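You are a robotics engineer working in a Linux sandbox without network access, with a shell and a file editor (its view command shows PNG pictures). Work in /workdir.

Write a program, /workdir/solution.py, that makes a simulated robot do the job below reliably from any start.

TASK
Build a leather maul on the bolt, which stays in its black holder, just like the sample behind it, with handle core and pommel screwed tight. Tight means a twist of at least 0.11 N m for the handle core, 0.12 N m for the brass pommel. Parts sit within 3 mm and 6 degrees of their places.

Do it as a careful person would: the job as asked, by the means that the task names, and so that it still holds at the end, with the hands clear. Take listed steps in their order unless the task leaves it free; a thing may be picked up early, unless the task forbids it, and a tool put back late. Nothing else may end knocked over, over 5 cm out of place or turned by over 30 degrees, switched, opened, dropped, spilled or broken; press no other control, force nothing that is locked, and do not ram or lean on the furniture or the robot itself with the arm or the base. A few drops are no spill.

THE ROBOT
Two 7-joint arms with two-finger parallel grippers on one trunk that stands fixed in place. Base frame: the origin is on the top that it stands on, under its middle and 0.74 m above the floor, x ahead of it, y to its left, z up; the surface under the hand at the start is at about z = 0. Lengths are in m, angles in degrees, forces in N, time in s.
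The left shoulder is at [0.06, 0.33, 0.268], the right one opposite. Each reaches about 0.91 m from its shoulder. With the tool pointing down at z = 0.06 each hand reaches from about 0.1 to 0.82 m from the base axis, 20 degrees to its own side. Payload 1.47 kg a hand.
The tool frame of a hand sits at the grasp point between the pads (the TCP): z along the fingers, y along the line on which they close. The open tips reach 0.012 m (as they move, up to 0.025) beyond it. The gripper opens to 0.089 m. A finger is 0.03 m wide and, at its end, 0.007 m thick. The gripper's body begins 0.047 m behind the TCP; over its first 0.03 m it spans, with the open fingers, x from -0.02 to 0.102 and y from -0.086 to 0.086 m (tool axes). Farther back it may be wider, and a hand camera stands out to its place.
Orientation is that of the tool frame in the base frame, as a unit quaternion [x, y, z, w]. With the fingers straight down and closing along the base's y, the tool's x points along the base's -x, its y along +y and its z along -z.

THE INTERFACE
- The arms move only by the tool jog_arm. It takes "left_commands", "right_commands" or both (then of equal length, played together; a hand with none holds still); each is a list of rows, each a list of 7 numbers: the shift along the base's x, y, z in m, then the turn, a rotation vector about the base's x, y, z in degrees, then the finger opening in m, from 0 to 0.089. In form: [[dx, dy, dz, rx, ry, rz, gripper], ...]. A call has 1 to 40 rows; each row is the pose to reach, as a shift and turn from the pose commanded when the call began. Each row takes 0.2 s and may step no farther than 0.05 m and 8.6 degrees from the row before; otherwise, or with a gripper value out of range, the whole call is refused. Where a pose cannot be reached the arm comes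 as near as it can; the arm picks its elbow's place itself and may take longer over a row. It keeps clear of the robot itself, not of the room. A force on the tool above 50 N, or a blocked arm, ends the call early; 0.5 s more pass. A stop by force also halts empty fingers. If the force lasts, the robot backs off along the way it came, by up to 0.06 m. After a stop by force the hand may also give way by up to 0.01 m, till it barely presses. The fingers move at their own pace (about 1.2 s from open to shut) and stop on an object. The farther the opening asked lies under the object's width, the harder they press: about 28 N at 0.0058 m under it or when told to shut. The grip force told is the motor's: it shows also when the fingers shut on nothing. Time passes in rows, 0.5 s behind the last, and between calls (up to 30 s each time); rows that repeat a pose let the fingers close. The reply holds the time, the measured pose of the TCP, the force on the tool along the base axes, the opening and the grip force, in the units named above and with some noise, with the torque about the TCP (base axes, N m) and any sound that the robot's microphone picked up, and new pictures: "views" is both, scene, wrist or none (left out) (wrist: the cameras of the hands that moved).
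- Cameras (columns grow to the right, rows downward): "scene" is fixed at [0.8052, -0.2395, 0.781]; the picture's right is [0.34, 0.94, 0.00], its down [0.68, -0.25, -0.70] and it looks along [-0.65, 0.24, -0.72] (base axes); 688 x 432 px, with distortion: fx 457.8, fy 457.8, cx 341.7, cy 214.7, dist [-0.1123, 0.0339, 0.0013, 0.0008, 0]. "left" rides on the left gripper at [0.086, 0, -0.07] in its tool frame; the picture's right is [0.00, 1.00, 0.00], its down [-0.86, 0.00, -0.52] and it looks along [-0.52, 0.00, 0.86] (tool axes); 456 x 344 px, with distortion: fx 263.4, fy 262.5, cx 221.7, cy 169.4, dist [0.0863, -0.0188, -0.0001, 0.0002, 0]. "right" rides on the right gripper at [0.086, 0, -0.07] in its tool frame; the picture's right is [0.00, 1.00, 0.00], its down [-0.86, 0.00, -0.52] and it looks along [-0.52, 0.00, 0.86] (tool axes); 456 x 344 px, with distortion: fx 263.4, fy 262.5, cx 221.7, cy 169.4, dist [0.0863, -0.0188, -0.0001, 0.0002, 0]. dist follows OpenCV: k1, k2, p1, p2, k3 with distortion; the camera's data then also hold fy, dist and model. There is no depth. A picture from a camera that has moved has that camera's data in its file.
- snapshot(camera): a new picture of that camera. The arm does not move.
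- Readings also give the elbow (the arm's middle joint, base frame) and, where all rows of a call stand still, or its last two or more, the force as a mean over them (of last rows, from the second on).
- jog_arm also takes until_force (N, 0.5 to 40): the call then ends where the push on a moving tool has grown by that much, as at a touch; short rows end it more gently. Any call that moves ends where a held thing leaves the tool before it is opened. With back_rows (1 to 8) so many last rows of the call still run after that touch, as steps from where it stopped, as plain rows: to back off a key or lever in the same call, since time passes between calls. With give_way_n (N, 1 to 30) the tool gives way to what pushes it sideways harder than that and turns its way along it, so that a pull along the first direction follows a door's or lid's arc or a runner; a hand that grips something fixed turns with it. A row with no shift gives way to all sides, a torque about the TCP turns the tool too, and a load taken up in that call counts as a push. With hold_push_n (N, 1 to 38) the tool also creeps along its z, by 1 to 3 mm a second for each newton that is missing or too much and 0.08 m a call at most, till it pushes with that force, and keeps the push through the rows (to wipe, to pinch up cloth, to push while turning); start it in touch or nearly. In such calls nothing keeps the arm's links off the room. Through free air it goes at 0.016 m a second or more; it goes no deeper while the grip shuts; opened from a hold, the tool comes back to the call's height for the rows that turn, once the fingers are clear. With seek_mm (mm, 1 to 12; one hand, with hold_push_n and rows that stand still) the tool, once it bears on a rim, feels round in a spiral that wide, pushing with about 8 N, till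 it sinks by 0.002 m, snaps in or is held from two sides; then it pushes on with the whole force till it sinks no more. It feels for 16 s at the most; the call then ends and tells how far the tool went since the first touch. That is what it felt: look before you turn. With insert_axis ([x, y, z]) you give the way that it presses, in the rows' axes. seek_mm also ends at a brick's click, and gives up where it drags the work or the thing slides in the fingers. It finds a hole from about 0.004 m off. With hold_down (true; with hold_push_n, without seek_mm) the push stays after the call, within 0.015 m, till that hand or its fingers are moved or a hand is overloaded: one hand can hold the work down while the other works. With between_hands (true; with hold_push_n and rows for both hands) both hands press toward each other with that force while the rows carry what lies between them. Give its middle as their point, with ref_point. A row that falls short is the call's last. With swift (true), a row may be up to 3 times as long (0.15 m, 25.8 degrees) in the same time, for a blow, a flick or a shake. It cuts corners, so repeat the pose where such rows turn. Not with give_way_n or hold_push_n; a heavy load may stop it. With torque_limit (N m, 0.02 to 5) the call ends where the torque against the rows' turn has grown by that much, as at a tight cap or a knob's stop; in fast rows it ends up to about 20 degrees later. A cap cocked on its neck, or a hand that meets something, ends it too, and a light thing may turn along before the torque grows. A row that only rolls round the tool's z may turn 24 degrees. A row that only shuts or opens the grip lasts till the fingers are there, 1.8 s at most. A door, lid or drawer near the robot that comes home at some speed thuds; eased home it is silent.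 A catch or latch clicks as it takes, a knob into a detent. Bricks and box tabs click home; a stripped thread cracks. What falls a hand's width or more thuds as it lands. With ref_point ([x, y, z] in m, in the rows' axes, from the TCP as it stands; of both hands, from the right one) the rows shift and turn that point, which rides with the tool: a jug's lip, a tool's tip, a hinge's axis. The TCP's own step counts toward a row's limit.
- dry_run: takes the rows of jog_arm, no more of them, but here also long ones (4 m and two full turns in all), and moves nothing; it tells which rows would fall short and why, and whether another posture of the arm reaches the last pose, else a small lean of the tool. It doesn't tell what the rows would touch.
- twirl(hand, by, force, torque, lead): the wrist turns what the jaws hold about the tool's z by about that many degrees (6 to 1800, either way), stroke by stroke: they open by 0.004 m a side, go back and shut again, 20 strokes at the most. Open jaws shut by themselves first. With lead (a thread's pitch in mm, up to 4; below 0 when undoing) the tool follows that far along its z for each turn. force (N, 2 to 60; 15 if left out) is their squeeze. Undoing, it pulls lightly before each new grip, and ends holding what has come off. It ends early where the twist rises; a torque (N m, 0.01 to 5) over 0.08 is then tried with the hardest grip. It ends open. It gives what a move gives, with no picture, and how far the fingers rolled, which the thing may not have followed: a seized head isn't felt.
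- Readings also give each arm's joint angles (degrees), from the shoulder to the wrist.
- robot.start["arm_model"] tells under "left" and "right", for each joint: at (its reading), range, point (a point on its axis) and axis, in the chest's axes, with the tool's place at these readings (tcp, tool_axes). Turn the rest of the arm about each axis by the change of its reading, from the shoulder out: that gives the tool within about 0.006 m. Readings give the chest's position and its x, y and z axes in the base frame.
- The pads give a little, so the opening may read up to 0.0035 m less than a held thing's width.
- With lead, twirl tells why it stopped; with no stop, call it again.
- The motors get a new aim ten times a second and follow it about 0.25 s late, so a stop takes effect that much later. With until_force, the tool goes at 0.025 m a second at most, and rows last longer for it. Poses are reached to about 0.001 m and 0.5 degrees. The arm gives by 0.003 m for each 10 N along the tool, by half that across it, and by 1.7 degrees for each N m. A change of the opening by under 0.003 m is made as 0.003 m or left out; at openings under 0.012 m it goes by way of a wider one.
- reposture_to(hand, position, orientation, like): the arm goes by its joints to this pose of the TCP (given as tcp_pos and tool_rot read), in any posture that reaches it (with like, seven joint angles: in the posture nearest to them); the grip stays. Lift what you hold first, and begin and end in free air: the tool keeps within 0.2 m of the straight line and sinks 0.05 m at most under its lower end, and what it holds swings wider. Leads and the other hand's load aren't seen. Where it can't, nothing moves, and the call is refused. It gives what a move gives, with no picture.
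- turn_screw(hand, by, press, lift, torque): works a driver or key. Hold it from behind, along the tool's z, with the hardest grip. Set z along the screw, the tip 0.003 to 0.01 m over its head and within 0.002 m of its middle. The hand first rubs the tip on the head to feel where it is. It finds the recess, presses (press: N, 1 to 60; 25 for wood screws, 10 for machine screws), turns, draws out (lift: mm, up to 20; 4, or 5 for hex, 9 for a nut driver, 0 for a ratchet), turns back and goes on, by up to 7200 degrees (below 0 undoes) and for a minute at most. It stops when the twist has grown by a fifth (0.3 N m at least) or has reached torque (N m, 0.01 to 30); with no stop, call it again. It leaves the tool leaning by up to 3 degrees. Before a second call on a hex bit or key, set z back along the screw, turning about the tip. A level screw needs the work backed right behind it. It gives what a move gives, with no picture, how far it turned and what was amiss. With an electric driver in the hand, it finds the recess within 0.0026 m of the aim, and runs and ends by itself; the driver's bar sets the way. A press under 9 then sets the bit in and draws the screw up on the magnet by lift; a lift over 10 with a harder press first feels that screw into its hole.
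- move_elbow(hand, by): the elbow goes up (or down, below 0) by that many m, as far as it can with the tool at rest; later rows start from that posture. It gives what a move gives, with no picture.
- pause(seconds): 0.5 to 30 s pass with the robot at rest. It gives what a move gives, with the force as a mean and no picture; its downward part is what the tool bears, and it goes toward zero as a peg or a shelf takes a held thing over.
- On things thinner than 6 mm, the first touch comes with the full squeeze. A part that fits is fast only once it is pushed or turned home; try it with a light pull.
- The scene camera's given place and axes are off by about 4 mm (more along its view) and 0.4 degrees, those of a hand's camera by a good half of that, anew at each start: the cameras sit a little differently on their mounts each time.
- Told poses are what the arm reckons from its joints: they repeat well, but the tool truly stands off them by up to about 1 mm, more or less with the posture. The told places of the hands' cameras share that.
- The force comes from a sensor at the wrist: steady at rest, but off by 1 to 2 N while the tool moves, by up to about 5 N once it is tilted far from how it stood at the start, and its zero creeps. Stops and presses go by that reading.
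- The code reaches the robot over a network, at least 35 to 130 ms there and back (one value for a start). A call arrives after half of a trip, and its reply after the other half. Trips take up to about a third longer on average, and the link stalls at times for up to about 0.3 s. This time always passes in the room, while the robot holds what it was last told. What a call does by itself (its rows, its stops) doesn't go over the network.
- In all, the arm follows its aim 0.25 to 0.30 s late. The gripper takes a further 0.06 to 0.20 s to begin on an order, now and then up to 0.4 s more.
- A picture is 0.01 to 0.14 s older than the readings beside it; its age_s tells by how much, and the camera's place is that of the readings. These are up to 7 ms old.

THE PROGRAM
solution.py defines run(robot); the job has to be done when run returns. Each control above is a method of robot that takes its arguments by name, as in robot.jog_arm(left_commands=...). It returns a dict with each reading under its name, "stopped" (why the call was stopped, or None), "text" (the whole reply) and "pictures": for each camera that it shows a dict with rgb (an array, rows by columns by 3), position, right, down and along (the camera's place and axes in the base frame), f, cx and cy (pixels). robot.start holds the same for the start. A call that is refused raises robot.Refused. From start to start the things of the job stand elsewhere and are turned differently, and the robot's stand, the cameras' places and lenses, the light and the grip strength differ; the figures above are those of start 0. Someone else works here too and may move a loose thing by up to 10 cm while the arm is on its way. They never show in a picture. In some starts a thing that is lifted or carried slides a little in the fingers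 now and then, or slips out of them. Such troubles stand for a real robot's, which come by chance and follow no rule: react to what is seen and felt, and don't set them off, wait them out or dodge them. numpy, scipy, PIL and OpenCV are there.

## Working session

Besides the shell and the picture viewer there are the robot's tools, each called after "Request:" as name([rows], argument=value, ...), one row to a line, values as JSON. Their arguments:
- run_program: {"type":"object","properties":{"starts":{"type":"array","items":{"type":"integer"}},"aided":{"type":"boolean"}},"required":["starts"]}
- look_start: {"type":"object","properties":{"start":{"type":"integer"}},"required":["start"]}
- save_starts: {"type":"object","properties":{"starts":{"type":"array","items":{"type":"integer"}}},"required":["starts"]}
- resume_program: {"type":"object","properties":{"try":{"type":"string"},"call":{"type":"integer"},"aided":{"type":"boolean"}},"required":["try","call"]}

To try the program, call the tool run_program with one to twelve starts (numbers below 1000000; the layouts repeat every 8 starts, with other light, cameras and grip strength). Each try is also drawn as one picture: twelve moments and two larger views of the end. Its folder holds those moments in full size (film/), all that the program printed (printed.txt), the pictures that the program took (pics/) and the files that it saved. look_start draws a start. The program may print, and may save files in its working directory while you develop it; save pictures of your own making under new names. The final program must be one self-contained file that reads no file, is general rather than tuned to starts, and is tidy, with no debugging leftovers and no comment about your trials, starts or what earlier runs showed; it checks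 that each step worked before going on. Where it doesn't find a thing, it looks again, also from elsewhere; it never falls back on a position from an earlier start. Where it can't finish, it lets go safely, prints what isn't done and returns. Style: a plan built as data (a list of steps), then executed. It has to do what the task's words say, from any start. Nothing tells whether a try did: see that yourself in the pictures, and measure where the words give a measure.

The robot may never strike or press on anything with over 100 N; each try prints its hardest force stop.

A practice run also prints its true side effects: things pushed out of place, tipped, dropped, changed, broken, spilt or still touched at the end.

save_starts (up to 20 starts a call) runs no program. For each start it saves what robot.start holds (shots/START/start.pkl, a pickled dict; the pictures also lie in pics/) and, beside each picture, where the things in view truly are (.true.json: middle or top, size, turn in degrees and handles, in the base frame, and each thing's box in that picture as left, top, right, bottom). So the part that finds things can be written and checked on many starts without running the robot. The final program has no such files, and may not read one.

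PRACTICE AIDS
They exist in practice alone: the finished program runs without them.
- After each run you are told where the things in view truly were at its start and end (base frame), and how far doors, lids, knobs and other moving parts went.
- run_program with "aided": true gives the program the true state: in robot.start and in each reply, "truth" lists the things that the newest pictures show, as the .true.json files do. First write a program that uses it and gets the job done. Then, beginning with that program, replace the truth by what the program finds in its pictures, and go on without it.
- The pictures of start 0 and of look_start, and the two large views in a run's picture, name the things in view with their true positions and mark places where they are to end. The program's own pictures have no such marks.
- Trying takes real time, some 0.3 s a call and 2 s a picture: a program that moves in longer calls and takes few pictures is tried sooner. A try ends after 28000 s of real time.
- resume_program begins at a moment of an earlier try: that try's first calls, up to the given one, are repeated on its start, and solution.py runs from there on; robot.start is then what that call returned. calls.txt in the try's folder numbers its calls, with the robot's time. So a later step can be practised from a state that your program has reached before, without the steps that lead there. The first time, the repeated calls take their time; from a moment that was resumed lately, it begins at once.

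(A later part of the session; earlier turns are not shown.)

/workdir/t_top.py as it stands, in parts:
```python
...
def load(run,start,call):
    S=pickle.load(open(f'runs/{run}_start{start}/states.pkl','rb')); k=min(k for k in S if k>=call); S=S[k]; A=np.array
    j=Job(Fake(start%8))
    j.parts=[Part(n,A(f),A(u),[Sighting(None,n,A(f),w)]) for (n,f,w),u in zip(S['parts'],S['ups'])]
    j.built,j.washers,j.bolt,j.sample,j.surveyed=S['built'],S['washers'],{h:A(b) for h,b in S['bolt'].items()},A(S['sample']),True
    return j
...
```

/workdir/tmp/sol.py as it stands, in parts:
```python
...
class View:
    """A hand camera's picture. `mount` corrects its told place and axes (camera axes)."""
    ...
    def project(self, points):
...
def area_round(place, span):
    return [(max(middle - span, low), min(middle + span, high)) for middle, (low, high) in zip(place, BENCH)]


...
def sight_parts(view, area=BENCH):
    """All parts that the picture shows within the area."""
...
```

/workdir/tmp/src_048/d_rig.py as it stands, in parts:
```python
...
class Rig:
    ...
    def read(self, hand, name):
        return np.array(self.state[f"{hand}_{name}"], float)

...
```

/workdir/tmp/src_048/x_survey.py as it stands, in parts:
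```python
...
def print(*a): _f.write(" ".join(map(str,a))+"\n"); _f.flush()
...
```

Request:
run_program(starts=[64,65,66,67,68,69,70,71,72,73,74,75], aided=false)

```text
start 64: the program ran to its end; ended at 1252 s after 636 calls; force stops 0; side effects: none; picture: runs/048_start64/film.png
truly, at the start (base frame, m): wide brass plate middle [0.24, -0.314, 0.004], turned 92.0 degrees; largest rawhide disc middle [0.234, -0.114, 0.007], turned 112.0 degrees; large rawhide disc middle [0.138, -0.096, 0.007], turned 60.0 degrees; small rawhide disc middle [0.336, -0.086, 0.007], turned 126.0 degrees; smallest rawhide disc middle [0.208, -0.199, 0.007], turned 72.0 degrees; steel spacer middle [0.351, -0.321, 0.004], turned 129.0 degrees; leather washer middle [0.101, 0.114, 0.005], turned 100.0 degrees; leather washer middle [0.356, 0.021, 0.005], turned 120.0 degrees; leather washer middle [0.119, 0.179, 0.005], turned 95.0 degrees; leather washer middle [0.333, 0.329, 0.005], turned 92.0 degrees; leather washer middle [0.242, 0.103, 0.005], turned 126.0 degrees; leather washer middle [0.15, 0.245, 0.005], turned 68.0 degrees; leather washer middle [0.373, 0.211, 0.005], turned 88.0 degrees; leather washer middle [0.33, 0.275, 0.005], turned 105.0 degrees; leather washer middle [0.253, 0.242, 0.005], turned 110.0 degrees; leather washer middle [0.138, 0.002, 0.005], turned 123.0 degrees
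truly, at the end (base frame, m): wide brass plate middle [0.225, 0.0, 0.026], turned 94.0 degrees; largest rawhide disc middle [0.225, 0.0, 0.037], turned 114.0 degrees; large rawhide disc middle [0.225, 0.0, 0.051], turned 78.0 degrees; middling rawhide disc middle [0.225, 0.0, 0.065], turned 87.0 degrees; small rawhide disc middle [0.225, 0.0, 0.079], turned 118.0 degrees; smallest rawhide disc middle [0.225, 0.0, 0.093], turned 79.0 degrees; steel spacer middle [0.225, 0.0, 0.104], turned 126.0 degrees; leather washer middle [0.225, 0.0, 0.22], turned 68.0 degrees; leather washer middle [0.225, 0.0, 0.134], turned 87.0 degrees; leather washer middle [0.225, 0.0, 0.191], turned 66.0 degrees; leather washer middle [0.225, 0.0, 0.153], turned 22.0 degrees; leather washer middle [0.225, 0.0, 0.163], turned 115.0 degrees; leather washer middle [0.225, 0.0, 0.172], turned 58.0 degrees; leather washer middle [0.225, 0.0, 0.182], turned 84.0 degrees; leather washer middle [0.225, 0.0, 0.144], turned 53.0 degrees; leather washer middle [0.225, 0.0, 0.201], turned 92.0 degrees
the 54 mm rawhide disc has slid in the fingers; trying again
the 54 mm rawhide disc has slid in the fingers; trying again
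the left arm was stopped (left hand): the held thing left the tool; the commanded pose is now the measured one; trying again
the 50 mm rawhide disc has slipped out of the fingers; trying again
the red washer has slipped out of the fingers; trying again
The maul is built.

start 65: the program ran to its end; ended at 1328 s after 650 calls; force stops 0; side effects: none; picture: runs/048_start65/film.png
truly, at the start (base frame, m): wide brass plate middle [0.148, -0.208, 0.004], turned 121.0 degrees; largest rawhide disc middle [0.416, -0.108, 0.007], turned 85.0 degrees; large rawhide disc middle [0.249, -0.116, 0.007], turned 92.0 degrees; small rawhide disc middle [0.385, -0.025, 0.007], turned 69.0 degrees; smallest rawhide disc middle [0.332, -0.097, 0.007], turned 97.0 degrees; steel spacer middle [0.395, -0.204, 0.004], turned 112.0 degrees; leather washer middle [0.222, 0.265, 0.005], turned 88.0 degrees; leather washer middle [0.302, 0.054, 0.005], turned 122.0 degrees; leather washer middle [0.093, 0.093, 0.005], turned 70.0 degrees; leather washer middle [0.372, 0.289, 0.005], turned 65.0 degrees; leather washer middle [0.261, 0.128, 0.005], turned 85.0 degrees; leather washer middle [0.174, 0.196, 0.005], turned 95.0 degrees; leather washer middle [0.34, 0.124, 0.005], turned 61.0 degrees; leather washer middle [0.292, 0.318, 0.005], turned 88.0 degrees; leather washer middle [0.32, 0.219, 0.005], turned 68.0 degrees; leather washer middle [0.109, -0.003, 0.005], turned 65.0 degrees
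truly, at the end (base frame, m): wide brass plate middle [0.225, 0.001, 0.026], turned 134.0 degrees; largest rawhide disc middle [0.225, 0.0, 0.037], turned 58.0 degrees; large rawhide disc middle [0.225, 0.001, 0.051], turned 95.0 degrees; middling rawhide disc middle [0.225, 0.001, 0.065], turned 155.0 degrees; small rawhide disc middle [0.225, 0.0, 0.079], turned 50.0 degrees; smallest rawhide disc middle [0.225, 0.0, 0.093], turned 89.0 degrees; steel spacer middle [0.225, 0.0, 0.104], turned 103.0 degrees; leather washer middle [0.225, 0.0, 0.125], turned 51.0 degrees; leather washer middle [0.225, 0.0, 0.172], turned 70.0 degrees; leather washer middle [0.224, 0.0, 0.191], turned 48.0 degrees; leather washer middle [0.225, 0.0, 0.153], turned 67.0 degrees; leather washer middle [0.225, 0.0, 0.182], turned 58.0 degrees; leather washer middle [0.225, 0.0, 0.134], turned 71.0 degrees; leather washer middle [0.225, 0.0, 0.163], turned 62.0 degrees; leather washer middle [0.225, 0.0, 0.201], turned 77.0 degrees; leather washer middle [0.225, 0.0, 0.144], turned 65.0 degrees
the left arm was stopped (left hand): the held thing left the tool; the commanded pose is now the measured one; trying again
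the 58 mm rawhide disc has slipped out of the fingers; trying again
the 46 mm rawhide disc has slid in the fingers; trying again
the 46 mm rawhide disc is no longer where it was; trying again
the handle core did not go over the rod; trying again
The maul is built.

start 66: the program ran to its end; ended at 1204 s after 596 calls; force stops 0; side effects: none; picture: runs/048_start66/film.png
truly, at the start (base frame, m): wide brass plate middle [0.261, -0.299, 0.004], turned 87.0 degrees; largest rawhide disc middle [0.412, -0.109, 0.007], turned 92.0 degrees; middling rawhide disc middle [0.138, -0.213, 0.007], turned 75.0 degrees; small rawhide disc middle [0.29, -0.117, 0.007], turned 81.0 degrees; smallest rawhide disc middle [0.275, -0.188, 0.007], turned 89.0 degrees; steel spacer middle [0.33, -0.299, 0.004], turned 121.0 degrees; leather washer middle [0.241, 0.242, 0.005], turned 90.0 degrees; leather washer middle [0.361, 0.069, 0.005], turned 64.0 degrees; leather washer middle [0.26, 0.373, 0.005], turned 59.0 degrees; leather washer middle [0.223, 0.095, 0.005], turned 100.0 degrees; leather washer middle [0.183, 0.304, 0.005], turned 100.0 degrees; leather washer middle [0.419, 0.175, 0.005], turned 89.0 degrees; leather washer middle [0.326, 0.315, 0.005], turned 98.0 degrees; leather washer middle [0.299, 0.101, 0.005], turned 88.0 degrees; leather washer middle [0.144, 0.159, 0.005], turned 78.0 degrees; leather washer middle [0.331, 0.195, 0.005], turned 90.0 degrees
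truly, at the end (base frame, m): wide brass plate middle [0.225, 0.0, 0.026], turned 91.0 degrees; largest rawhide disc middle [0.225, 0.0, 0.037], turned 82.0 degrees; large rawhide disc middle [0.225, 0.0, 0.051], turned -82.0 degrees; middling rawhide disc middle [0.225, 0.0, 0.065], turned 93.0 degrees; small rawhide disc middle [0.225, 0.0, 0.079], turned 78.0 degrees; smallest rawhide disc middle [0.225, 0.0, 0.093], turned 91.0 degrees; steel spacer middle [0.225, 0.0, 0.104], turned 123.0 degrees; leather washer middle [0.225, 0.0, 0.125], turned 71.0 degrees; leather washer middle [0.225, 0.0, 0.134], turned 75.0 degrees; leather washer middle [0.225, 0.0, 0.144], turned 44.0 degrees; leather washer middle [0.225, 0.0, 0.201], turned -169.0 degrees; leather washer middle [0.225, 0.0, 0.182], turned 86.0 degrees; leather washer middle [0.225, 0.0, 0.21], turned 83.0 degrees; leather washer middle [0.225, 0.0, 0.163], turned 95.0 degrees; leather washer middle [0.225, 0.0, 0.153], turned 79.0 degrees; leather washer middle [0.225, 0.0, 0.191], turned 75.0 degrees
The maul is built.

start 67: the program ran to its end; ended at 1357 s after 711 calls; force stops 0; side effects: none; picture: runs/048_start67/film.png
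truly, at the start (base frame, m): wide brass plate middle [0.215, -0.314, 0.004], turned 96.0 degrees; largest rawhide disc middle [0.32, -0.258, 0.007], turned 117.0 degrees; large rawhide disc middle [0.097, -0.007, 0.007], turned 90.0 degrees; middling rawhide disc middle [0.125, -0.232, 0.007], turned 115.0 degrees; small rawhide disc middle [0.353, -0.141, 0.007], turned 96.0 degrees; smallest rawhide disc middle [0.216, -0.13, 0.007], turned 116.0 degrees; steel spacer middle [0.417, -0.187, 0.004], turned 92.0 degrees; leather washer middle [0.37, 0.166, 0.005], turned 51.0 degrees; leather washer middle [0.372, 0.016, 0.005], turned 105.0 degrees; leather washer middle [0.162, 0.202, 0.005], turned 102.0 degrees; leather washer middle [0.179, 0.307, 0.005], turned 61.0 degrees; leather washer middle [0.221, 0.094, 0.005], turned 127.0 degrees; leather washer middle [0.077, 0.192, 0.005], turned 106.0 degrees; leather washer middle [0.294, 0.285, 0.005], turned 126.0 degrees; leather washer middle [0.362, 0.299, 0.005], turned 125.0 degrees; leather washer middle [0.417, 0.075, 0.005], turned 59.0 degrees
truly, at the end (base frame, m): wide brass plate middle [0.226, 0.0, 0.026], turned 106.0 degrees; largest rawhide disc middle [0.225, 0.0, 0.037], turned 119.0 degrees; large rawhide disc middle [0.225, 0.0, 0.051], turned 163.0 degrees; middling rawhide disc middle [0.225, 0.0, 0.065], turned 131.0 degrees; small rawhide disc middle [0.225, 0.0, 0.079], turned 89.0 degrees; smallest rawhide disc middle [0.225, 0.0, 0.093], turned 123.0 degrees; steel spacer middle [0.225, 0.0, 0.104], turned 79.0 degrees; leather washer middle [0.225, 0.0, 0.125], turned 36.0 degrees; leather washer middle [0.225, 0.0, 0.134], turned 83.0 degrees; leather washer middle [0.225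, 0.0, 0.191], turned 79.0 degrees; leather washer middle [0.225, 0.0, 0.201], turned 53.0 degrees; leather washer middle [0.225, 0.0, 0.182], turned 110.0 degrees; leather washer middle [0.225, 0.0, 0.21], turned 74.0 degrees; leather washer middle [0.225, 0.0, 0.163], turned 113.0 degrees; leather washer middle [0.225, 0.0, 0.153], turned 55.0 degrees; leather washer middle [0.225, 0.0, 0.144], turned 28.0 degrees
the brass plate has slipped out of the fingers; trying again
the handle core has slid in the fingers; trying again
the handle core, or something near it, is not where it was; trying again
the brown washer has slid in the fingers; trying again
the left arm was stopped (left hand): the held thing left the tool; the commanded pose is now the measured one; trying again
the brass pommel has slipped out of the fingers; trying again
The maul is built.

start 68: the program ran to its end; ended at 1148 s after 575 calls; force stops 0; side effects: none; picture: runs/048_start68/film.png
truly, at the start (base frame, m): wide brass plate middle [0.123, -0.227, 0.004], turned 89.0 degrees; largest rawhide disc middle [0.244, -0.123, 0.007], turned 78.0 degrees; middling rawhide disc middle [0.198, -0.293, 0.007], turned 66.0 degrees; small rawhide disc middle [0.327, -0.05, 0.007], turned 85.0 degrees; smallest rawhide disc middle [0.3, -0.237, 0.007], turned 85.0 degrees; steel spacer middle [0.331, -0.322, 0.004], turned 125.0 degrees; leather washer middle [0.104, 0.119, 0.005], turned 116.0 degrees; leather washer middle [0.294, 0.055, 0.005], turned 123.0 degrees; leather washer middle [0.126, 0.194, 0.005], turned 105.0 degrees; leather washer middle [0.317, 0.354, 0.005], turned 99.0 degrees; leather washer middle [0.256, 0.114, 0.005], turned 100.0 degrees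; leather washer middle [0.197, 0.243, 0.005], turned 78.0 degrees; leather washer middle [0.4, 0.238, 0.005], turned 82.0 degrees; leather washer middle [0.334, 0.292, 0.005], turned 90.0 degrees; leather washer middle [0.357, 0.159, 0.005], turned 67.0 degrees; leather washer middle [0.14, 0.054, 0.005], turned 114.0 degrees
truly, at the end (base frame, m): wide brass plate middle [0.225, 0.0, 0.026], turned 106.0 degrees; largest rawhide disc middle [0.225, 0.0, 0.037], turned 81.0 degrees; large rawhide disc middle [0.225, 0.0, 0.051], turned 47.0 degrees; middling rawhide disc middle [0.226, 0.0, 0.065], turned 78.0 degrees; small rawhide disc middle [0.225, 0.0, 0.079], turned 72.0 degrees; smallest rawhide disc middle [0.225, 0.0, 0.093], turned 86.0 degrees; steel spacer middle [0.225, 0.0, 0.104], turned 127.0 degrees; leather washer middle [0.225, 0.0, 0.22], turned 85.0 degrees; leather washer middle [0.225, 0.0, 0.21], turned 66.0 degrees; leather washer middle [0.225, 0.0, 0.201], turned 74.0 degrees; leather washer middle [0.225, 0.0, 0.153], turned 25.0 degrees; leather washer middle [0.225, 0.0, 0.163], turned 74.0 degrees; leather washer middle [0.225, 0.0, 0.172], turned 51.0 degrees; leather washer middle [0.225, 0.0, 0.182], turned 75.0 degrees; leather washer middle [0.225, 0.0, 0.144], turned 19.0 degrees; leather washer middle [0.225, 0.001, 0.191], turned 61.0 degrees
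the brown washer, or something near it, is not where it was; trying again
The maul is built.

start 69: the program ran to its end; ended at 1203 s after 600 calls; force stops 0; side effects: none; picture: runs/048_start69/film.png
truly, at the start (base frame, m): wide brass plate middle [0.309, -0.315, 0.004], turned 90.0 degrees; largest rawhide disc middle [0.285, -0.132, 0.007], turned 65.0 degrees; large rawhide disc middle [0.189, -0.068, 0.007], turned 110.0 degrees; middling rawhide disc middle [0.136, -0.176, 0.007], turned 86.0 degrees; small rawhide disc middle [0.463, -0.036, 0.007], turned 113.0 degrees; smallest rawhide disc middle [0.397, -0.201, 0.007], turned 55.0 degrees; steel spacer middle [0.402, -0.333, 0.004], turned 99.0 degrees; leather washer middle [0.154, 0.248, 0.005], turned 99.0 degrees; leather washer middle [0.372, 0.094, 0.005], turned 119.0 degrees; leather washer middle [0.153, 0.117, 0.005], turned 103.0 degrees; leather washer middle [0.422, 0.264, 0.005], turned 77.0 degrees; leather washer middle [0.276, 0.11, 0.005], turned 99.0 degrees; leather washer middle [0.26, 0.246, 0.005], turned 75.0 degrees; leather washer middle [0.324, 0.243, 0.005], turned 84.0 degrees; leather washer middle [0.264, 0.33, 0.005], turned 104.0 degrees; leather washer middle [0.409, 0.172, 0.005], turned 90.0 degrees
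truly, at the end (base frame, m): wide brass plate middle [0.275, 0.001, 0.026], turned 100.0 degrees; largest rawhide disc middle [0.275, 0.0, 0.037], turned 73.0 degrees; large rawhide disc middle [0.275, 0.0, 0.051], turned 127.0 degrees; middling rawhide disc middle [0.275, 0.0, 0.065], turned 108.0 degrees; small rawhide disc middle [0.275, 0.0, 0.079], turned 95.0 degrees; smallest rawhide disc middle [0.275, 0.0, 0.093], turned 52.0 degrees; steel spacer middle [0.275, 0.001, 0.104], turned 126.0 degrees; leather washer middle [0.275, 0.0, 0.22], turned 84.0 degrees; leather washer middle [0.275, 0.0, 0.134], turned 103.0 degrees; leather washer middle [0.275, 0.0, 0.153], turned 80.0 degrees; leather washer middle [0.275, 0.0, 0.201], turned 90.0 degrees; leather washer middle [0.275, 0.0, 0.182], turned 83.0 degrees; leather washer middle [0.275, 0.0, 0.172], turned 55.0 degrees; leather washer middle [0.275, 0.0, 0.163], turned 71.0 degrees; leather washer middle [0.275, 0.0, 0.191], turned 83.0 degrees; leather washer middle [0.275, 0.0, 0.144], turned 87.0 degrees
the red washer is no longer where it was; trying again
the brown washer has slipped out of the fingers; trying again
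The maul is built.

start 70: the program ran to its end; ended at 1234 s after 582 calls; force stops 0; side effects: none; picture: runs/048_start70/film.png
truly, at the start (base frame, m): wide brass plate middle [0.152, -0.214, 0.004], turned 87.0 degrees; largest rawhide disc middle [0.236, -0.132, 0.007], turned 85.0 degrees; large rawhide disc middle [0.073, -0.113, 0.007], turned 77.0 degrees; middling rawhide disc middle [0.224, -0.278, 0.007], turned 89.0 degrees; small rawhide disc middle [0.335, -0.149, 0.007], turned 68.0 degrees; smallest rawhide disc middle [0.261, -0.211, 0.007], turned 86.0 degrees; steel spacer middle [0.324, -0.283, 0.004], turned 86.0 degrees; leather washer middle [0.216, 0.238, 0.005], turned 89.0 degrees; leather washer middle [0.346, 0.127, 0.005], turned 114.0 degrees; leather washer middle [0.146, 0.182, 0.005], turned 91.0 degrees; leather washer middle [0.357, 0.327, 0.005], turned 126.0 degrees; leather washer middle [0.255, 0.114, 0.005], turned 87.0 degrees; leather washer middle [0.077, 0.228, 0.005], turned 78.0 degrees; leather washer middle [0.325, 0.266, 0.005], turned 96.0 degrees; leather washer middle [0.194, 0.31, 0.005], turned 78.0 degrees; leather washer middle [0.345, 0.208, 0.005], turned 68.0 degrees
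truly, at the end (base frame, m): wide brass plate middle [0.225, 0.0, 0.026], turned 111.0 degrees; largest rawhide disc middle [0.225, 0.0, 0.037], turned 86.0 degrees; large rawhide disc middle [0.225, 0.0, 0.051], turned 102.0 degrees; middling rawhide disc middle [0.225, -0.001, 0.065], turned 101.0 degrees; small rawhide disc middle [0.225, 0.0, 0.079], turned 61.0 degrees; smallest rawhide disc middle [0.225, 0.0, 0.093], turned 88.0 degrees; steel spacer middle [0.225, -0.001, 0.104], turned 87.0 degrees; leather washer middle [0.225, 0.0, 0.125], turned 69.0 degrees; leather washer middle [0.225, 0.0, 0.172], turned 117.0 degrees; leather washer middle [0.225, 0.0, 0.144], turned 64.0 degrees; leather washer middle [0.225, 0.0, 0.191], turned 60.0 degrees; leather washer middle [0.225, 0.0, 0.182], turned 70.0 degrees; leather washer middle [0.225, 0.0, 0.21], turned 121.0 degrees; leather washer middle [0.225, 0.0, 0.163], turned 86.0 degrees; leather washer middle [0.225, 0.0, 0.201], turned 61.0 degrees; leather washer middle [0.225, 0.0, 0.153], turned 64.0 degrees
the fingers did not close on the black washer; trying again
the black washer, or something near it, is not where it was; trying again
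the right arm was stopped (right hand): the held thing left the tool; the commanded pose is now the measured one; trying again
the brass pommel has slipped out of the fingers; trying again
The maul is built.

start 71: the program ran to its end; ended at 1218 s after 586 calls; force stops 0; side effects: none; picture: runs/048_start71/film.png
truly, at the start (base frame, m): wide brass plate middle [0.198, -0.22, 0.004], turned 88.0 degrees; largest rawhide disc middle [0.4, -0.22, 0.007], turned 98.0 degrees; large rawhide disc middle [0.128, 0.004, 0.007], turned 93.0 degrees; middling rawhide disc middle [0.12, -0.253, 0.007], turned 95.0 degrees; small rawhide disc middle [0.43, -0.009, 0.007], turned 54.0 degrees; smallest rawhide disc middle [0.26, -0.128, 0.007], turned 63.0 degrees; steel spacer middle [0.298, -0.283, 0.004], turned 103.0 degrees; leather washer middle [0.162, 0.207, 0.005], turned 67.0 degrees; leather washer middle [0.379, 0.114, 0.005], turned 124.0 degrees; leather washer middle [0.27, 0.243, 0.005], turned 64.0 degrees; leather washer middle [0.382, 0.318, 0.005], turned 107.0 degrees; leather washer middle [0.199, 0.071, 0.005], turned 65.0 degrees; leather washer middle [0.206, 0.272, 0.005], turned 63.0 degrees; leather washer middle [0.415, 0.256, 0.005], turned 70.0 degrees; leather washer middle [0.302, 0.356, 0.005], turned 95.0 degrees; leather washer middle [0.47, 0.137, 0.005], turned 59.0 degrees
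truly, at the end (base frame, m): wide brass plate middle [0.275, 0.0, 0.026], turned 107.0 degrees; largest rawhide disc middle [0.275, 0.0, 0.037], turned 95.0 degrees; large rawhide disc middle [0.275, 0.0, 0.051], turned 127.0 degrees; middling rawhide disc middle [0.275, 0.0, 0.065], turned 122.0 degrees; small rawhide disc middle [0.274, 0.0, 0.079], turned 36.0 degrees; smallest rawhide disc middle [0.275, 0.001, 0.093], turned 71.0 degrees; steel spacer middle [0.275, 0.0, 0.104], turned 109.0 degrees; leather washer middle [0.275, 0.0, 0.22], turned 32.0 degrees; leather washer middle [0.275, 0.0, 0.134], turned 112.0 degrees; leather washer middle [0.275, 0.0, 0.153], turned 37.0 degrees; leather washer middle [0.275, 0.0, 0.191], turned 57.0 degrees; leather washer middle [0.275, 0.0, 0.163], turned 44.0 degrees; leather washer middle [0.275, 0.0, 0.172], turned 32.0 degrees; leather washer middle [0.275, 0.0, 0.182], turned 55.0 degrees; leather washer middle [0.275, 0.0, 0.201], turned 43.0 degrees; leather washer middle [0.275, 0.0, 0.144], turned 54.0 degrees
the left arm was stopped (left hand): the held thing left the tool; the commanded pose is now the measured one; trying again
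the handle core has slipped out of the fingers; trying again
the handle core took a twist of only 0.14 N m; trying again
the brown washer, or something near it, is not where it was; trying again
The maul is built.

start 72: the program ran to its end; ended at 1131 s after 573 calls; force stops 0; side effects: none; picture: runs/048_start72/film.png
truly, at the start (base frame, m): wide brass plate middle [0.24, -0.314, 0.004], turned 92.0 degrees; largest rawhide disc middle [0.234, -0.114, 0.007], turned 112.0 degrees; large rawhide disc middle [0.138, -0.096, 0.007], turned 60.0 degrees; middling rawhide disc middle [0.106, -0.215, 0.007], turned 57.0 degrees; small rawhide disc middle [0.336, -0.086, 0.007], turned 126.0 degrees; smallest rawhide disc middle [0.208, -0.199, 0.007], turned 72.0 degrees; steel spacer middle [0.351, -0.321, 0.004], turned 129.0 degrees; leather washer middle [0.101, 0.114, 0.005], turned 100.0 degrees; leather washer middle [0.356, 0.021, 0.005], turned 120.0 degrees; leather washer middle [0.119, 0.179, 0.005], turned 95.0 degrees; leather washer middle [0.333, 0.329, 0.005], turned 92.0 degrees; leather washer middle [0.242, 0.103, 0.005], turned 126.0 degrees; leather washer middle [0.15, 0.245, 0.005], turned 68.0 degrees; leather washer middle [0.373, 0.211, 0.005], turned 88.0 degrees; leather washer middle [0.33, 0.275, 0.005], turned 105.0 degrees; leather washer middle [0.253, 0.242, 0.005], turned 110.0 degrees
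truly, at the end (base frame, m): wide brass plate middle [0.225, 0.0, 0.026], turned 99.0 degrees; largest rawhide disc middle [0.225, 0.0, 0.037], turned 116.0 degrees; large rawhide disc middle [0.224, 0.0, 0.051], turned 72.0 degrees; middling rawhide disc middle [0.225, 0.001, 0.065], turned 73.0 degrees; small rawhide disc middle [0.225, 0.001, 0.079], turned 118.0 degrees; smallest rawhide disc middle [0.225, 0.0, 0.093], turned 79.0 degrees; steel spacer middle [0.226, 0.0, 0.104], turned 126.0 degrees; leather washer middle [0.225, 0.0, 0.22], turned 73.0 degrees; leather washer middle [0.225, 0.0, 0.134], turned 94.0 degrees; leather washer middle [0.225, 0.0, 0.191], turned 69.0 degrees; leather washer middle [0.225, 0.0, 0.153], turned 22.0 degrees; leather washer middle [0.225, 0.0, 0.163], turned 107.0 degrees; leather washer middle [0.225, 0.0, 0.172], turned 57.0 degrees; leather washer middle [0.225, 0.0, 0.182], turned 87.0 degrees; leather washer middle [0.225, 0.0, 0.144], turned 52.0 degrees; leather washer middle [0.225, 0.0, 0.201], turned 95.0 degrees
the black washer has slid in the fingers; trying again
The maul is built.

start 73: the program ran to its end; ended at 1314 s after 678 calls; force stops 1, the hardest at 50 N; side effects: none; picture: runs/048_start73/film.png
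truly, at the start (base frame, m): wide brass plate middle [0.148, -0.208, 0.004], turned 121.0 degrees; largest rawhide disc middle [0.416, -0.108, 0.007], turned 85.0 degrees; large rawhide disc middle [0.249, -0.116, 0.007], turned 92.0 degrees; middling rawhide disc middle [0.016, -0.236, 0.007], turned 126.0 degrees; small rawhide disc middle [0.385, -0.025, 0.007], turned 69.0 degrees; smallest rawhide disc middle [0.332, -0.097, 0.007], turned 97.0 degrees; steel spacer middle [0.395, -0.204, 0.004], turned 112.0 degrees; leather washer middle [0.222, 0.265, 0.005], turned 88.0 degrees; leather washer middle [0.302, 0.054, 0.005], turned 122.0 degrees; leather washer middle [0.093, 0.093, 0.005], turned 70.0 degrees; leather washer middle [0.372, 0.289, 0.005], turned 65.0 degrees; leather washer middle [0.261, 0.128, 0.005], turned 85.0 degrees; leather washer middle [0.174, 0.196, 0.005], turned 95.0 degrees; leather washer middle [0.34, 0.124, 0.005], turned 61.0 degrees; leather washer middle [0.292, 0.318, 0.005], turned 88.0 degrees; leather washer middle [0.32, 0.219, 0.005], turned 68.0 degrees
truly, at the end (base frame, m): wide brass plate middle [0.225, 0.0, 0.026], turned 133.0 degrees; largest rawhide disc middle [0.225, 0.0, 0.037], turned 77.0 degrees; large rawhide disc middle [0.225, 0.0, 0.051], turned 92.0 degrees; middling rawhide disc middle [0.225, 0.0, 0.065], turned 158.0 degrees; small rawhide disc middle [0.225, 0.0, 0.079], turned 51.0 degrees; smallest rawhide disc middle [0.225, 0.0, 0.093], turned 88.0 degrees; steel spacer middle [0.225, 0.0, 0.104], turned 103.0 degrees; leather washer middle [0.225, 0.0, 0.125], turned 79.0 degrees; leather washer middle [0.225, 0.0, 0.172], turned 60.0 degrees; leather washer middle [0.225,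 0.0, 0.153], turned 50.0 degrees; leather washer middle [0.225, 0.0, 0.191], turned 4.0 degrees; leather washer middle [0.225, 0.0, 0.182], turned 60.0 degrees; leather washer middle [0.225, 0.0, 0.134], turned 75.0 degrees; leather washer middle [0.225, 0.0, 0.163], turned 64.0 degrees; leather washer middle [0.225, 0.0, 0.201], turned 73.0 degrees; leather washer middle [0.225, 0.001, 0.144], turned 55.0 degrees
the 58 mm rawhide disc has slipped out of the fingers; trying again
the 58 mm rawhide disc is no longer where it was; trying again
the left arm was stopped (left hand): the held thing left the tool; the commanded pose is now the measured one; trying again
the handle core has slipped out of the fingers; trying again
the left arm was stopped (left hand): the force on the tool passed its limit at 50 N (the readings are from after the stop); the commanded pose is now the measured one; trying again
the handle core has slid in the fingers; trying again
the handle core has slid in the fingers; trying again
the red washer, or something near it, is not where it was; trying again
the brown washer, or something near it, is not where it was; trying again
The maul is built.

start 74: the program ran to its end; ended at 1218 s after 627 calls; force stops 0; side effects: none; picture: runs/048_start74/film.png
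truly, at the start (base frame, m): wide brass plate middle [0.261, -0.299, 0.004], turned 87.0 degrees; largest rawhide disc middle [0.412, -0.109, 0.007], turned 92.0 degrees; large rawhide disc middle [0.1, -0.007, 0.007], turned 101.0 degrees; middling rawhide disc middle [0.138, -0.213, 0.007], turned 75.0 degrees; small rawhide disc middle [0.29, -0.117, 0.007], turned 81.0 degrees; smallest rawhide disc middle [0.275, -0.188, 0.007], turned 89.0 degrees; steel spacer middle [0.33, -0.299, 0.004], turned 121.0 degrees; leather washer middle [0.241, 0.242, 0.005], turned 90.0 degrees; leather washer middle [0.361, 0.069, 0.005], turned 64.0 degrees; leather washer middle [0.107, 0.083, 0.005], turned 63.0 degrees; leather washer middle [0.26, 0.373, 0.005], turned 59.0 degrees; leather washer middle [0.223, 0.095, 0.005], turned 100.0 degrees; leather washer middle [0.183, 0.304, 0.005], turned 100.0 degrees; leather washer middle [0.419, 0.175, 0.005], turned 89.0 degrees; leather washer middle [0.326, 0.315, 0.005], turned 98.0 degrees; leather washer middle [0.299, 0.101, 0.005], turned 88.0 degrees
truly, at the end (base frame, m): wide brass plate middle [0.225, 0.0, 0.026], turned 91.0 degrees; largest rawhide disc middle [0.225, 0.0, 0.037], turned 81.0 degrees; large rawhide disc middle [0.225, 0.001, 0.051], turned -87.0 degrees; middling rawhide disc middle [0.224, 0.0, 0.065], turned 92.0 degrees; small rawhide disc middle [0.225, 0.0, 0.079], turned 78.0 degrees; smallest rawhide disc middle [0.225, 0.0, 0.093], turned 91.0 degrees; steel spacer middle [0.225, 0.0, 0.104], turned 123.0 degrees; leather washer middle [0.225, 0.0, 0.125], turned 79.0 degrees; leather washer middle [0.225, 0.0, 0.134], turned 80.0 degrees; leather washer middle [0.225, 0.0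, 0.144], turned 40.0 degrees; leather washer middle [0.225, 0.0, 0.201], turned -167.0 degrees; leather washer middle [0.225, 0.0, 0.182], turned 87.0 degrees; leather washer middle [0.225, 0.0, 0.21], turned 85.0 degrees; leather washer middle [0.225, 0.0, 0.163], turned 96.0 degrees; leather washer middle [0.225, 0.0, 0.153], turned 87.0 degrees; leather washer middle [0.225, 0.0, 0.191], turned 76.0 degrees
the brown washer, or something near it, is not where it was; trying again
the red washer, or something near it, is not where it was; trying again
the fingers met something beside the brass pommel; trying again
reposture_to was refused: it found no way there; nothing moved; trying again
reposture_to was refused: it found no way there; nothing moved; trying again
The maul is built.

start 75: the program ran to its end; ended at 1308 s after 636 calls; force stops 0; side effects: none; picture: runs/048_start75/film.png
truly, at the start (base frame, m): wide brass plate middle [0.215, -0.314, 0.004], turned 96.0 degrees; largest rawhide disc middle [0.32, -0.258, 0.007], turned 118.0 degrees; large rawhide disc middle [0.097, -0.007, 0.007], turned 90.0 degrees; middling rawhide disc middle [0.125, -0.232, 0.007], turned 115.0 degrees; small rawhide disc middle [0.353, -0.141, 0.007], turned 96.0 degrees; smallest rawhide disc middle [0.216, -0.129, 0.007], turned 116.0 degrees; steel spacer middle [0.417, -0.186, 0.004], turned 92.0 degrees; leather washer middle [0.37, 0.166, 0.005], turned 51.0 degrees; leather washer middle [0.372, 0.016, 0.005], turned 105.0 degrees; leather washer middle [0.162, 0.202, 0.005], turned 102.0 degrees; leather washer middle [0.179, 0.307, 0.005], turned 61.0 degrees; leather washer middle [0.221, 0.095, 0.005], turned 127.0 degrees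; leather washer middle [0.077, 0.192, 0.005], turned 106.0 degrees; leather washer middle [0.294, 0.285, 0.005], turned 126.0 degrees; leather washer middle [0.362, 0.3, 0.005], turned 125.0 degrees; leather washer middle [0.417, 0.075, 0.005], turned 59.0 degrees
truly, at the end (base frame, m): wide brass plate middle [0.225, 0.0, 0.026], turned 106.0 degrees; largest rawhide disc middle [0.225, 0.0, 0.037], turned 119.0 degrees; large rawhide disc middle [0.225, 0.0, 0.051], turned -171.0 degrees; middling rawhide disc middle [0.225, 0.0, 0.065], turned 132.0 degrees; small rawhide disc middle [0.225, 0.0, 0.079], turned 88.0 degrees; smallest rawhide disc middle [0.224, 0.0, 0.093], turned 123.0 degrees; steel spacer middle [0.225, 0.0, 0.104], turned 79.0 degrees; leather washer middle [0.225, 0.0, 0.125], turned 34.0 degrees; leather washer middle [0.225, 0.001, 0.134], turned 78.0 degrees; leather washer middle [0.225, 0.0, 0.191], turned 82.0 degrees; leather washer middle [0.225, 0.0, 0.201], turned 56.0 degrees; leather washer middle [0.225, 0.0, 0.182], turned 112.0 degrees; leather washer middle [0.225, 0.0, 0.21], turned 62.0 degrees; leather washer middle [0.225, 0.0, 0.163], turned 122.0 degrees; leather washer middle [0.225, 0.0, 0.153], turned 58.0 degrees; leather washer middle [0.225, 0.0, 0.144], turned 27.0 degrees
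the 54 mm rawhide disc is no longer where it was; trying again
reposture_to was refused: it found no way there; nothing moved; trying again
reposture_to was refused: it found no way there; nothing moved; trying again
The maul is built.
```

```bash
cd /workdir && cp solution.py tmp/solution_048.py; ls runs/048_start73 runs/048_start73/film; ls runs/048_start73/pics | wc -l; ls runs/048_start73/pics | tail -4; cat runs/048_start73/printed.txt | cut -c1-150; sed -n 1,3p runs/048_start73/calls.txt; grep -vn "s reposture_to$\|s jog_arm$\|s snapshot$\|s twirl$" runs/048_start73/calls.txt | head; python3 - <<'EOF'
import cv2,glob,numpy as np
ims=[]
for s in range(64,76):
    f=sorted(glob.glob(f'runs/048_start{s}/pics/*.png'),key=lambda f:int(f.split('/')[-1].split('_')[0]))[-1]
    im=cv2.imread(f); cv2.putText(im,str(s),(5,25),0,0.8,(0,0,255),2); ims.append(im)
cv2.imwrite('tmp/ends.png',np.vstack([np.hstack(ims[i:i+4]) for i in (0,4,8)]))
EOF
```

```text
runs/048_start73:
calls.txt
film
film.png
pics
printed.txt
solution.py

runs/048_start73/film:
00_0s.png
01_44s.png
02_95s.png
03_165s.png
04_233s.png
05_322s.png
06_404s.png
07_570s.png
08_789s.png
09_973s.png
10_1135s.png
11_1314s.png
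296
700_right.json
700_right.png
733_right.json
733_right.png
the 58 mm rawhide disc has slipped out of the fingers; trying again
the 58 mm rawhide disc is no longer where it was; trying again
the left arm was stopped (left hand): the held thing left the tool; the commanded pose is now the measured one; trying again
the handle core has slipped out of the fingers; trying again
the left arm was stopped (left hand): the force on the tool passed its limit at 50 N (the readings are from after the stop); the commanded pose is now
the handle core has slid in the fingers; trying again
the handle core has slid in the fingers; trying again
the red washer, or something near it, is not where it was; trying again
the brown washer, or something near it, is not where it was; trying again
The maul is built.
1 1.5 s reposture_to
2 3.0 s reposture_to
3 4.9 s reposture_to
```

View /workdir/tmp/ends.png

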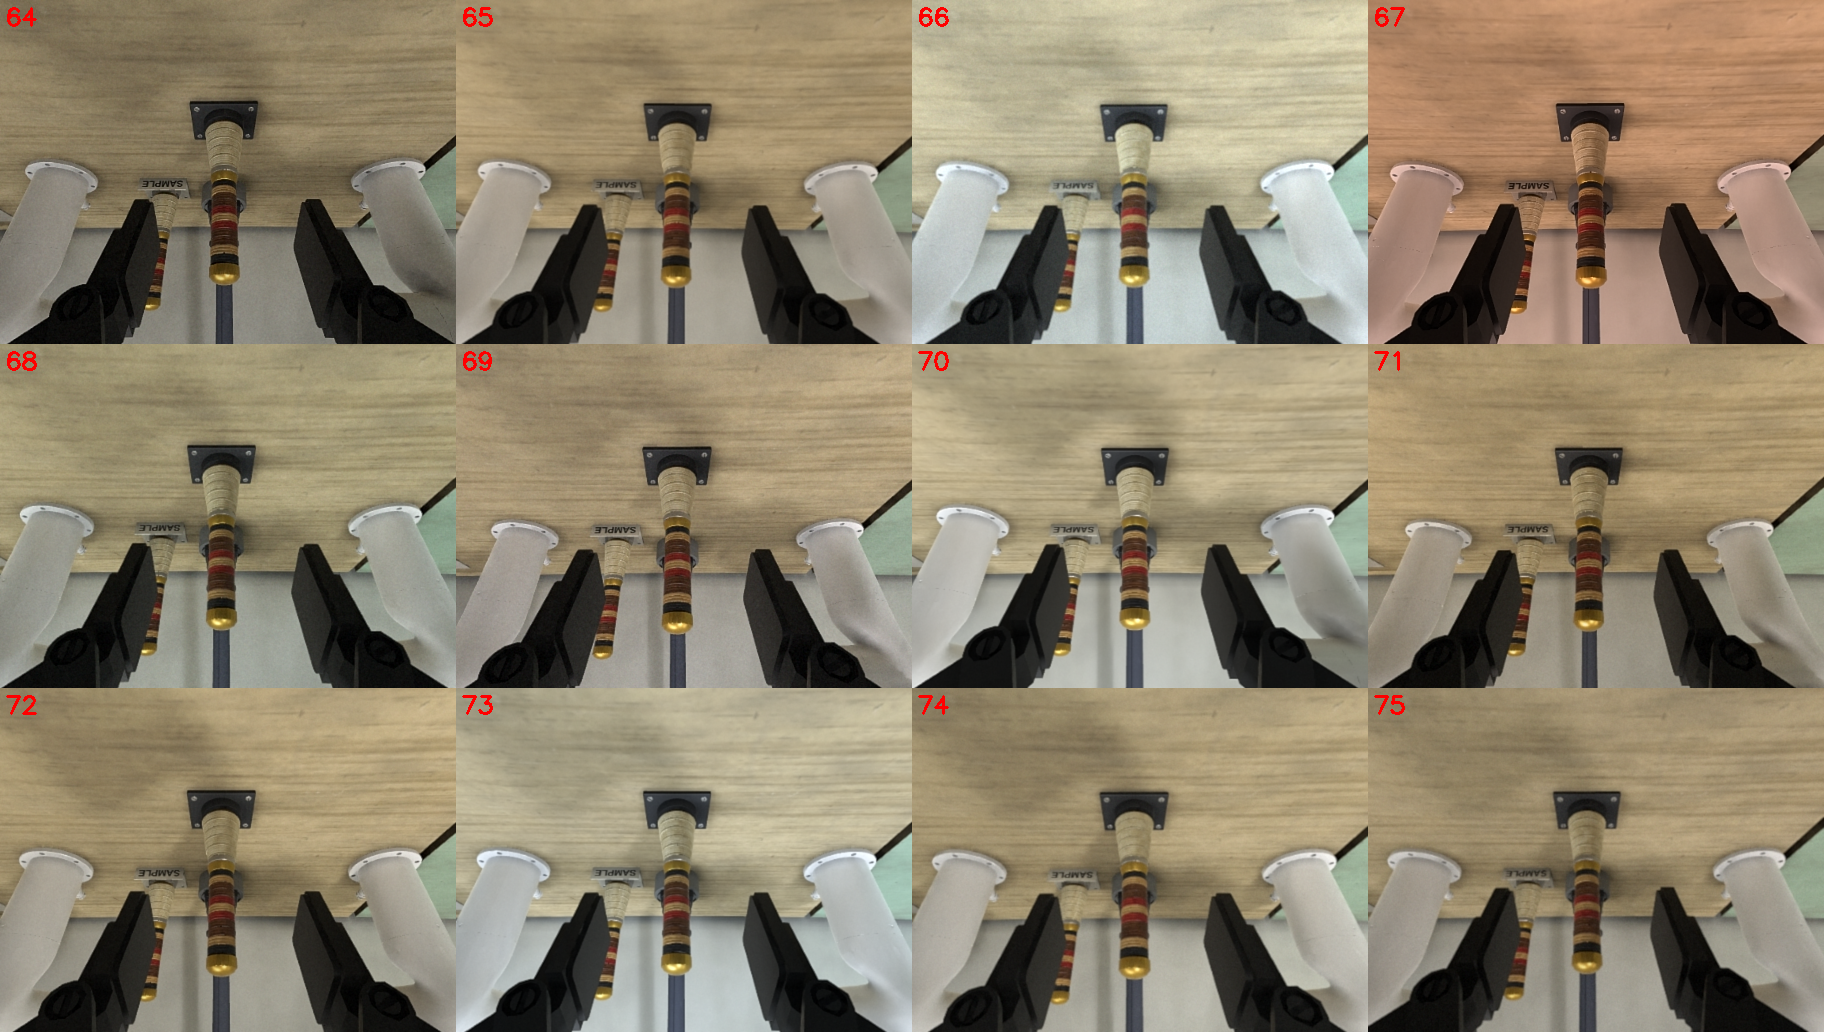

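View /workdir/runs/048_start73/film.png

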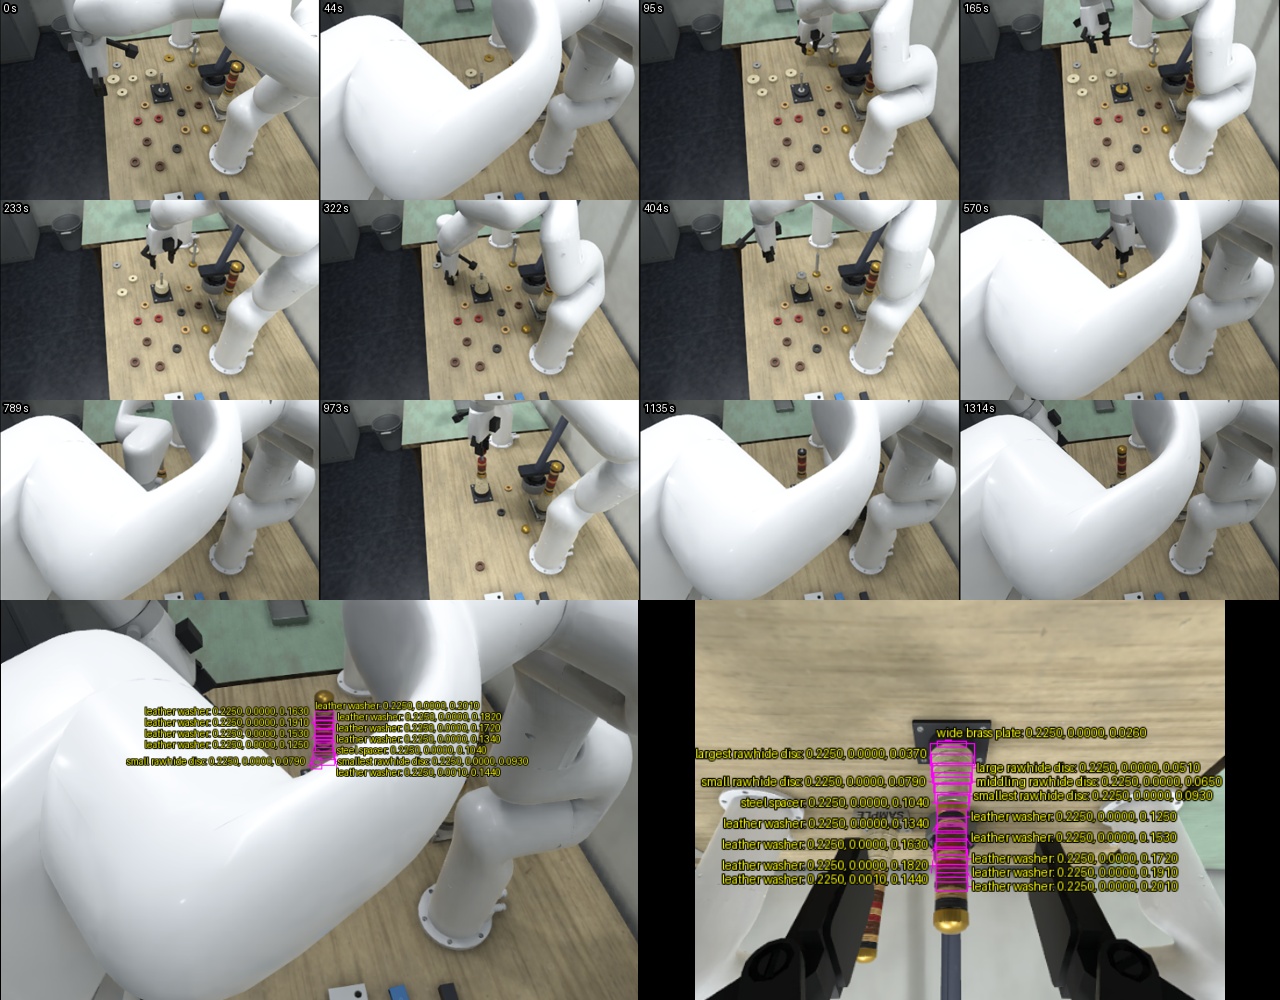

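```bash
cd /workdir && python3 - <<'EOF'
import json,glob,numpy as np
fs=sorted(glob.glob('runs/048_start73/pics/*.json'),key=lambda f:int(f.split('/')[-1].split('_')[0]))
print(open(fs[30]).read()[:600])
CA=np.array([[0.0, -0.8555, -0.5178], [1.0, 0.0, 0.0], [0.0, -0.5178, 0.8555]])
for f in fs[14:75]:
    d=json.load(open(f)); A=np.column_stack([d[k] for k in('right','down','along')])@CA.T
    tcp=np.array(d['position'])-A@[0.08565,0,-0.0698]
    print(f.split('/')[-1],(tcp*1000).round(),'tilt %.0f'%np.degrees(np.arccos(-A[2,2])))
EOF
awk 'NR>=130 && NR<=260' runs/048_start73/calls.txt | awk '{printf "%s:%s:%s ", $1,$2,substr($4,1,3)} END{print ""}'
```

```text
{"position": [0.4474, -0.1935, 0.094], "right": [-0.9406, -0.3397, 0.0017], "down": [-0.2899, 0.8054, 0.5169], "along": [-0.177, 0.4857, -0.856], "f": 263.4, "cx": 221.7, "cy": 169.4, "fy": 262.5, "dist": [0.0863, -0.0188, -0.0001, 0.0002, 0], "model": "radial", "age_s": 0.103}
051_left.json [248.  -1. 201.] tilt 1
053_left.json [247.  -1. 200.] tilt nan
057_left.json [ 151. -208.  160.] tilt 0
059_left.json [ 149. -209.   66.] tilt nan
064_left.json [ 150. -209.   26.] tilt 0
069_left.json [227.  -0. 189.] tilt nan
077_left.json [227.  -0. 185.] tilt 0
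081_left.json [ 419. -109.  158.] tilt 0
084_left.json [ 419. -109.   63.] tilt nan
088_left.json [ 419. -109.   23.] tilt nan
094_left.json [482. -90. 261.] tilt 1
097_left.json [332. -90. 261.] tilt 1
101_left.json [248. -83. 174.] tilt 40
103_left.json [249. -83.  79.] tilt 40
109_left.json [ 418. -112.  159.] tilt 1
111_left.json [ 418. -112.   64.] tilt 0
116_left.json [ 418. -113.   24.] tilt 1
122_left.json [227.  -1. 188.] tilt nan
129_left.json [227.  -1. 183.] tilt nan
133_left.json [ 251. -116.  159.] tilt 1
135_left.json [ 251. -116.   64.] tilt 0
139_left.json [ 252. -116.   25.] tilt 0
144_left.json [226.   1. 188.] tilt 0
150_left.json [226.   0. 184.] tilt nan
155_left.json [  13. -220.  164.] tilt 20
157_left.json [  14. -220.   69.] tilt 20
161_left.json [  17. -235.   29.] tilt 20
167_left.json [ 167. -196.  164.] tilt 20
177_left.json [ 192. -200.  160.] tilt 0
179_left.json [ 192. -200.   66.] tilt nan
183_left.json [ 191. -201.   26.] tilt 0
188_left.json [227.   0. 189.] tilt 0
194_left.json [227.   0. 184.] tilt 1
198_left.json [387. -25. 161.] tilt 0
200_left.json [387. -25.  66.] tilt nan
204_left.json [386. -26.  26.] tilt nan
208_left.json [227.  -0. 189.] tilt nan
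215_left.json [227.  -0. 185.] tilt nan
218_left.json [336. -97. 162.] tilt nan
220_left.json [336. -97.  66.] tilt nan
225_left.json [334. -97.  26.] tilt 0
229_left.json [227.  -0. 190.] tilt nan
235_left.json [228.  -1. 187.] tilt nan
240_left.json [ 396. -205.  162.] tilt 1
242_left.json [ 398. -205.   67.] tilt nan
246_left.json [ 397. -204.   27.] tilt nan
251_left.json [227.   0. 191.] tilt 1
258_left.json [227.   0. 187.] tilt 0
261_left.json [  51. -144.  182.] tilt 0
263_left.json [  50. -145.  127.] tilt nan
267_left.json [  51. -146.   97.] tilt 0
276_left.json [192. -91. 260.] tilt 0
280_left.json [332. -90. 261.] tilt 0
283_left.json [ 130. -122.  181.] tilt nan
295_right.json [139. -97. 181.] tilt 1
297_right.json [139. -97. 126.] tilt 0
302_right.json [140. -97.  96.] tilt 1
307_right.json [225.  -1. 259.] tilt nan
311_right.json [405.   1. 232.] tilt nan
320_right.json [390. -10. 182.] tilt 0
322_right.json [390. -10. 126.] tilt nan
130:236.9:rep 131:237.0:sna 132:238.5:rep 133:238.6:sna 134:239.9:jog 135:242.3:jog 136:243.9:jog 137:243.9:sna 138:245.3:jog 139:246.7:rep 140:248.6:rep 141:250.2:rep 142:250.2:sna 143:251.7:rep 144:253.4:jog 145:256.2:jog 146:257.6:jog 147:259.0:jog 148:260.4:rep 149:262.4:rep 150:263.7:rep 151:263.7:sna 152:265.1:rep 153:265.2:sna 154:266.4:jog 155:268.6:jog 156:270.6:jog 157:270.6:sna 158:272.1:jog 159:273.1:rep 160:275.6:rep 161:275.7:sna 162:276.8:jog 163:279.8:jog 164:283.2:jog 165:284.6:jog 166:286.4:jog 167:286.4:sna 168:288.8:jog 169:290.1:rep 170:290.2:sna 171:291.7:rep 172:291.8:sna 173:293.1:jog 174:295.3:jog 175:297.4:jog 176:297.5:sna 177:298.9:jog 178:300.0:rep 179:303.0:rep 180:303.1:sna 181:304.1:jog 182:307.1:jog 183:309.9:jog 184:311.3:jog 185:312.9:jog 186:312.9:sna 187:315.1:jog 188:316.6:rep 189:316.7:sna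 190:318.0:rep 191:318.0:sna 192:319.3:jog 193:321.5:jog 194:323.5:jog 195:323.5:sna 196:324.9:jog 197:326.0:rep 198:328.3:rep 199:328.4:sna 200:329.6:jog 201:332.6:jog 202:334.6:jog 203:336.0:jog 204:337.6:jog 205:337.6:sna 206:339.6:jog 207:341.8:rep 208:343.4:rep 209:343.4:sna 210:345.5:rep 211:345.6:sna 212:346.8:jog 213:349.1:jog 214:351.0:jog 215:351.0:sna 216:352.4:jog 217:353.5:rep 218:355.8:rep 219:357.4:rep 220:357.4:sna 221:358.5:jog 222:361.5:jog 223:362.9:jog 224:364.3:jog 225:365.7:jog 226:365.7:sna 227:367.7:jog 228:369.9:rep 229:369.9:sna 230:371.9:rep 231:372.0:sna 232:372.8:jog 233:375.2:jog 234:376.6:jog 235:376.8:sna 236:378.0:jog 237:378.9:rep 238:382.6:rep 239:384.2:rep 240:385.8:jog 241:388.0:rep 242:389.6:rep 243:389.7:sna 244:404.2:rep 245:405.3:rep 246:405.3:sna 247:423.1:rep 248:424.5:rep 249:424.6:sna 250:426.0:rep 251:429.1:jog 252:431.2:rep 253:432.6:rep 254:434.0:rep 255:435.3:rep 256:436.6:rep 257:438.9:rep 258:440.5:rep 259:442.8:rep 260:442.9:sna <stdin>:8: RuntimeWarning: invalid value encountered in arccos
```

```bash
cd /workdir && python3 - <<'EOF'
import cv2,numpy as np,json,sys
sys.path.insert(0,'tmp')
import importlib,shutil
shutil.copy('solution.py','tmp/sol.py')
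from sol import *
np.set_printoptions(precision=1,suppress=True)
ims=[]
for n in ['276_left','280_left','283_left','295_right']:
    d=json.load(open(f'runs/048_start73/pics/{n}.json')); im=cv2.imread(f'runs/048_start73/pics/{n}.png'); d['rgb']=im[:,:,::-1]
    v=View(d,0.026,np.zeros(6))
    print(n,[(s.name,s.foot*1000,round(s.score,2)) for s in sight_parts(v,area_round(np.array([.13,-.11]),0.08))])
    big=cv2.resize(im,None,fx=1.6,fy=1.6,interpolation=cv2.INTER_CUBIC)
    for p,c in (((.130,-.122),(0,0,255)),((.139,-.097),(255,0,0))):
        for q in v.project(np.array([[*p,0],[*p,0.126]])): cv2.circle(big,tuple(int(x) for x in q*1.6),3,c,-1)
    ims.append(big)
cv2.imwrite('tmp/a.png',np.vstack([np.hstack(ims[:2]),np.hstack(ims[2:])]))
EOF
```

```text
276_left [('handle core', array([139.5, -97.5,   0. ]), np.float64(0.78))]
280_left [('handle core', array([140.8, -97.5,   0. ]), np.float64(0.84))]
283_left [('handle core', array([138.5, -96.8,   0. ]), np.float64(0.75))]
295_right [('handle core', array([138.1, -97.1,   0. ]), np.float64(0.77))]
```

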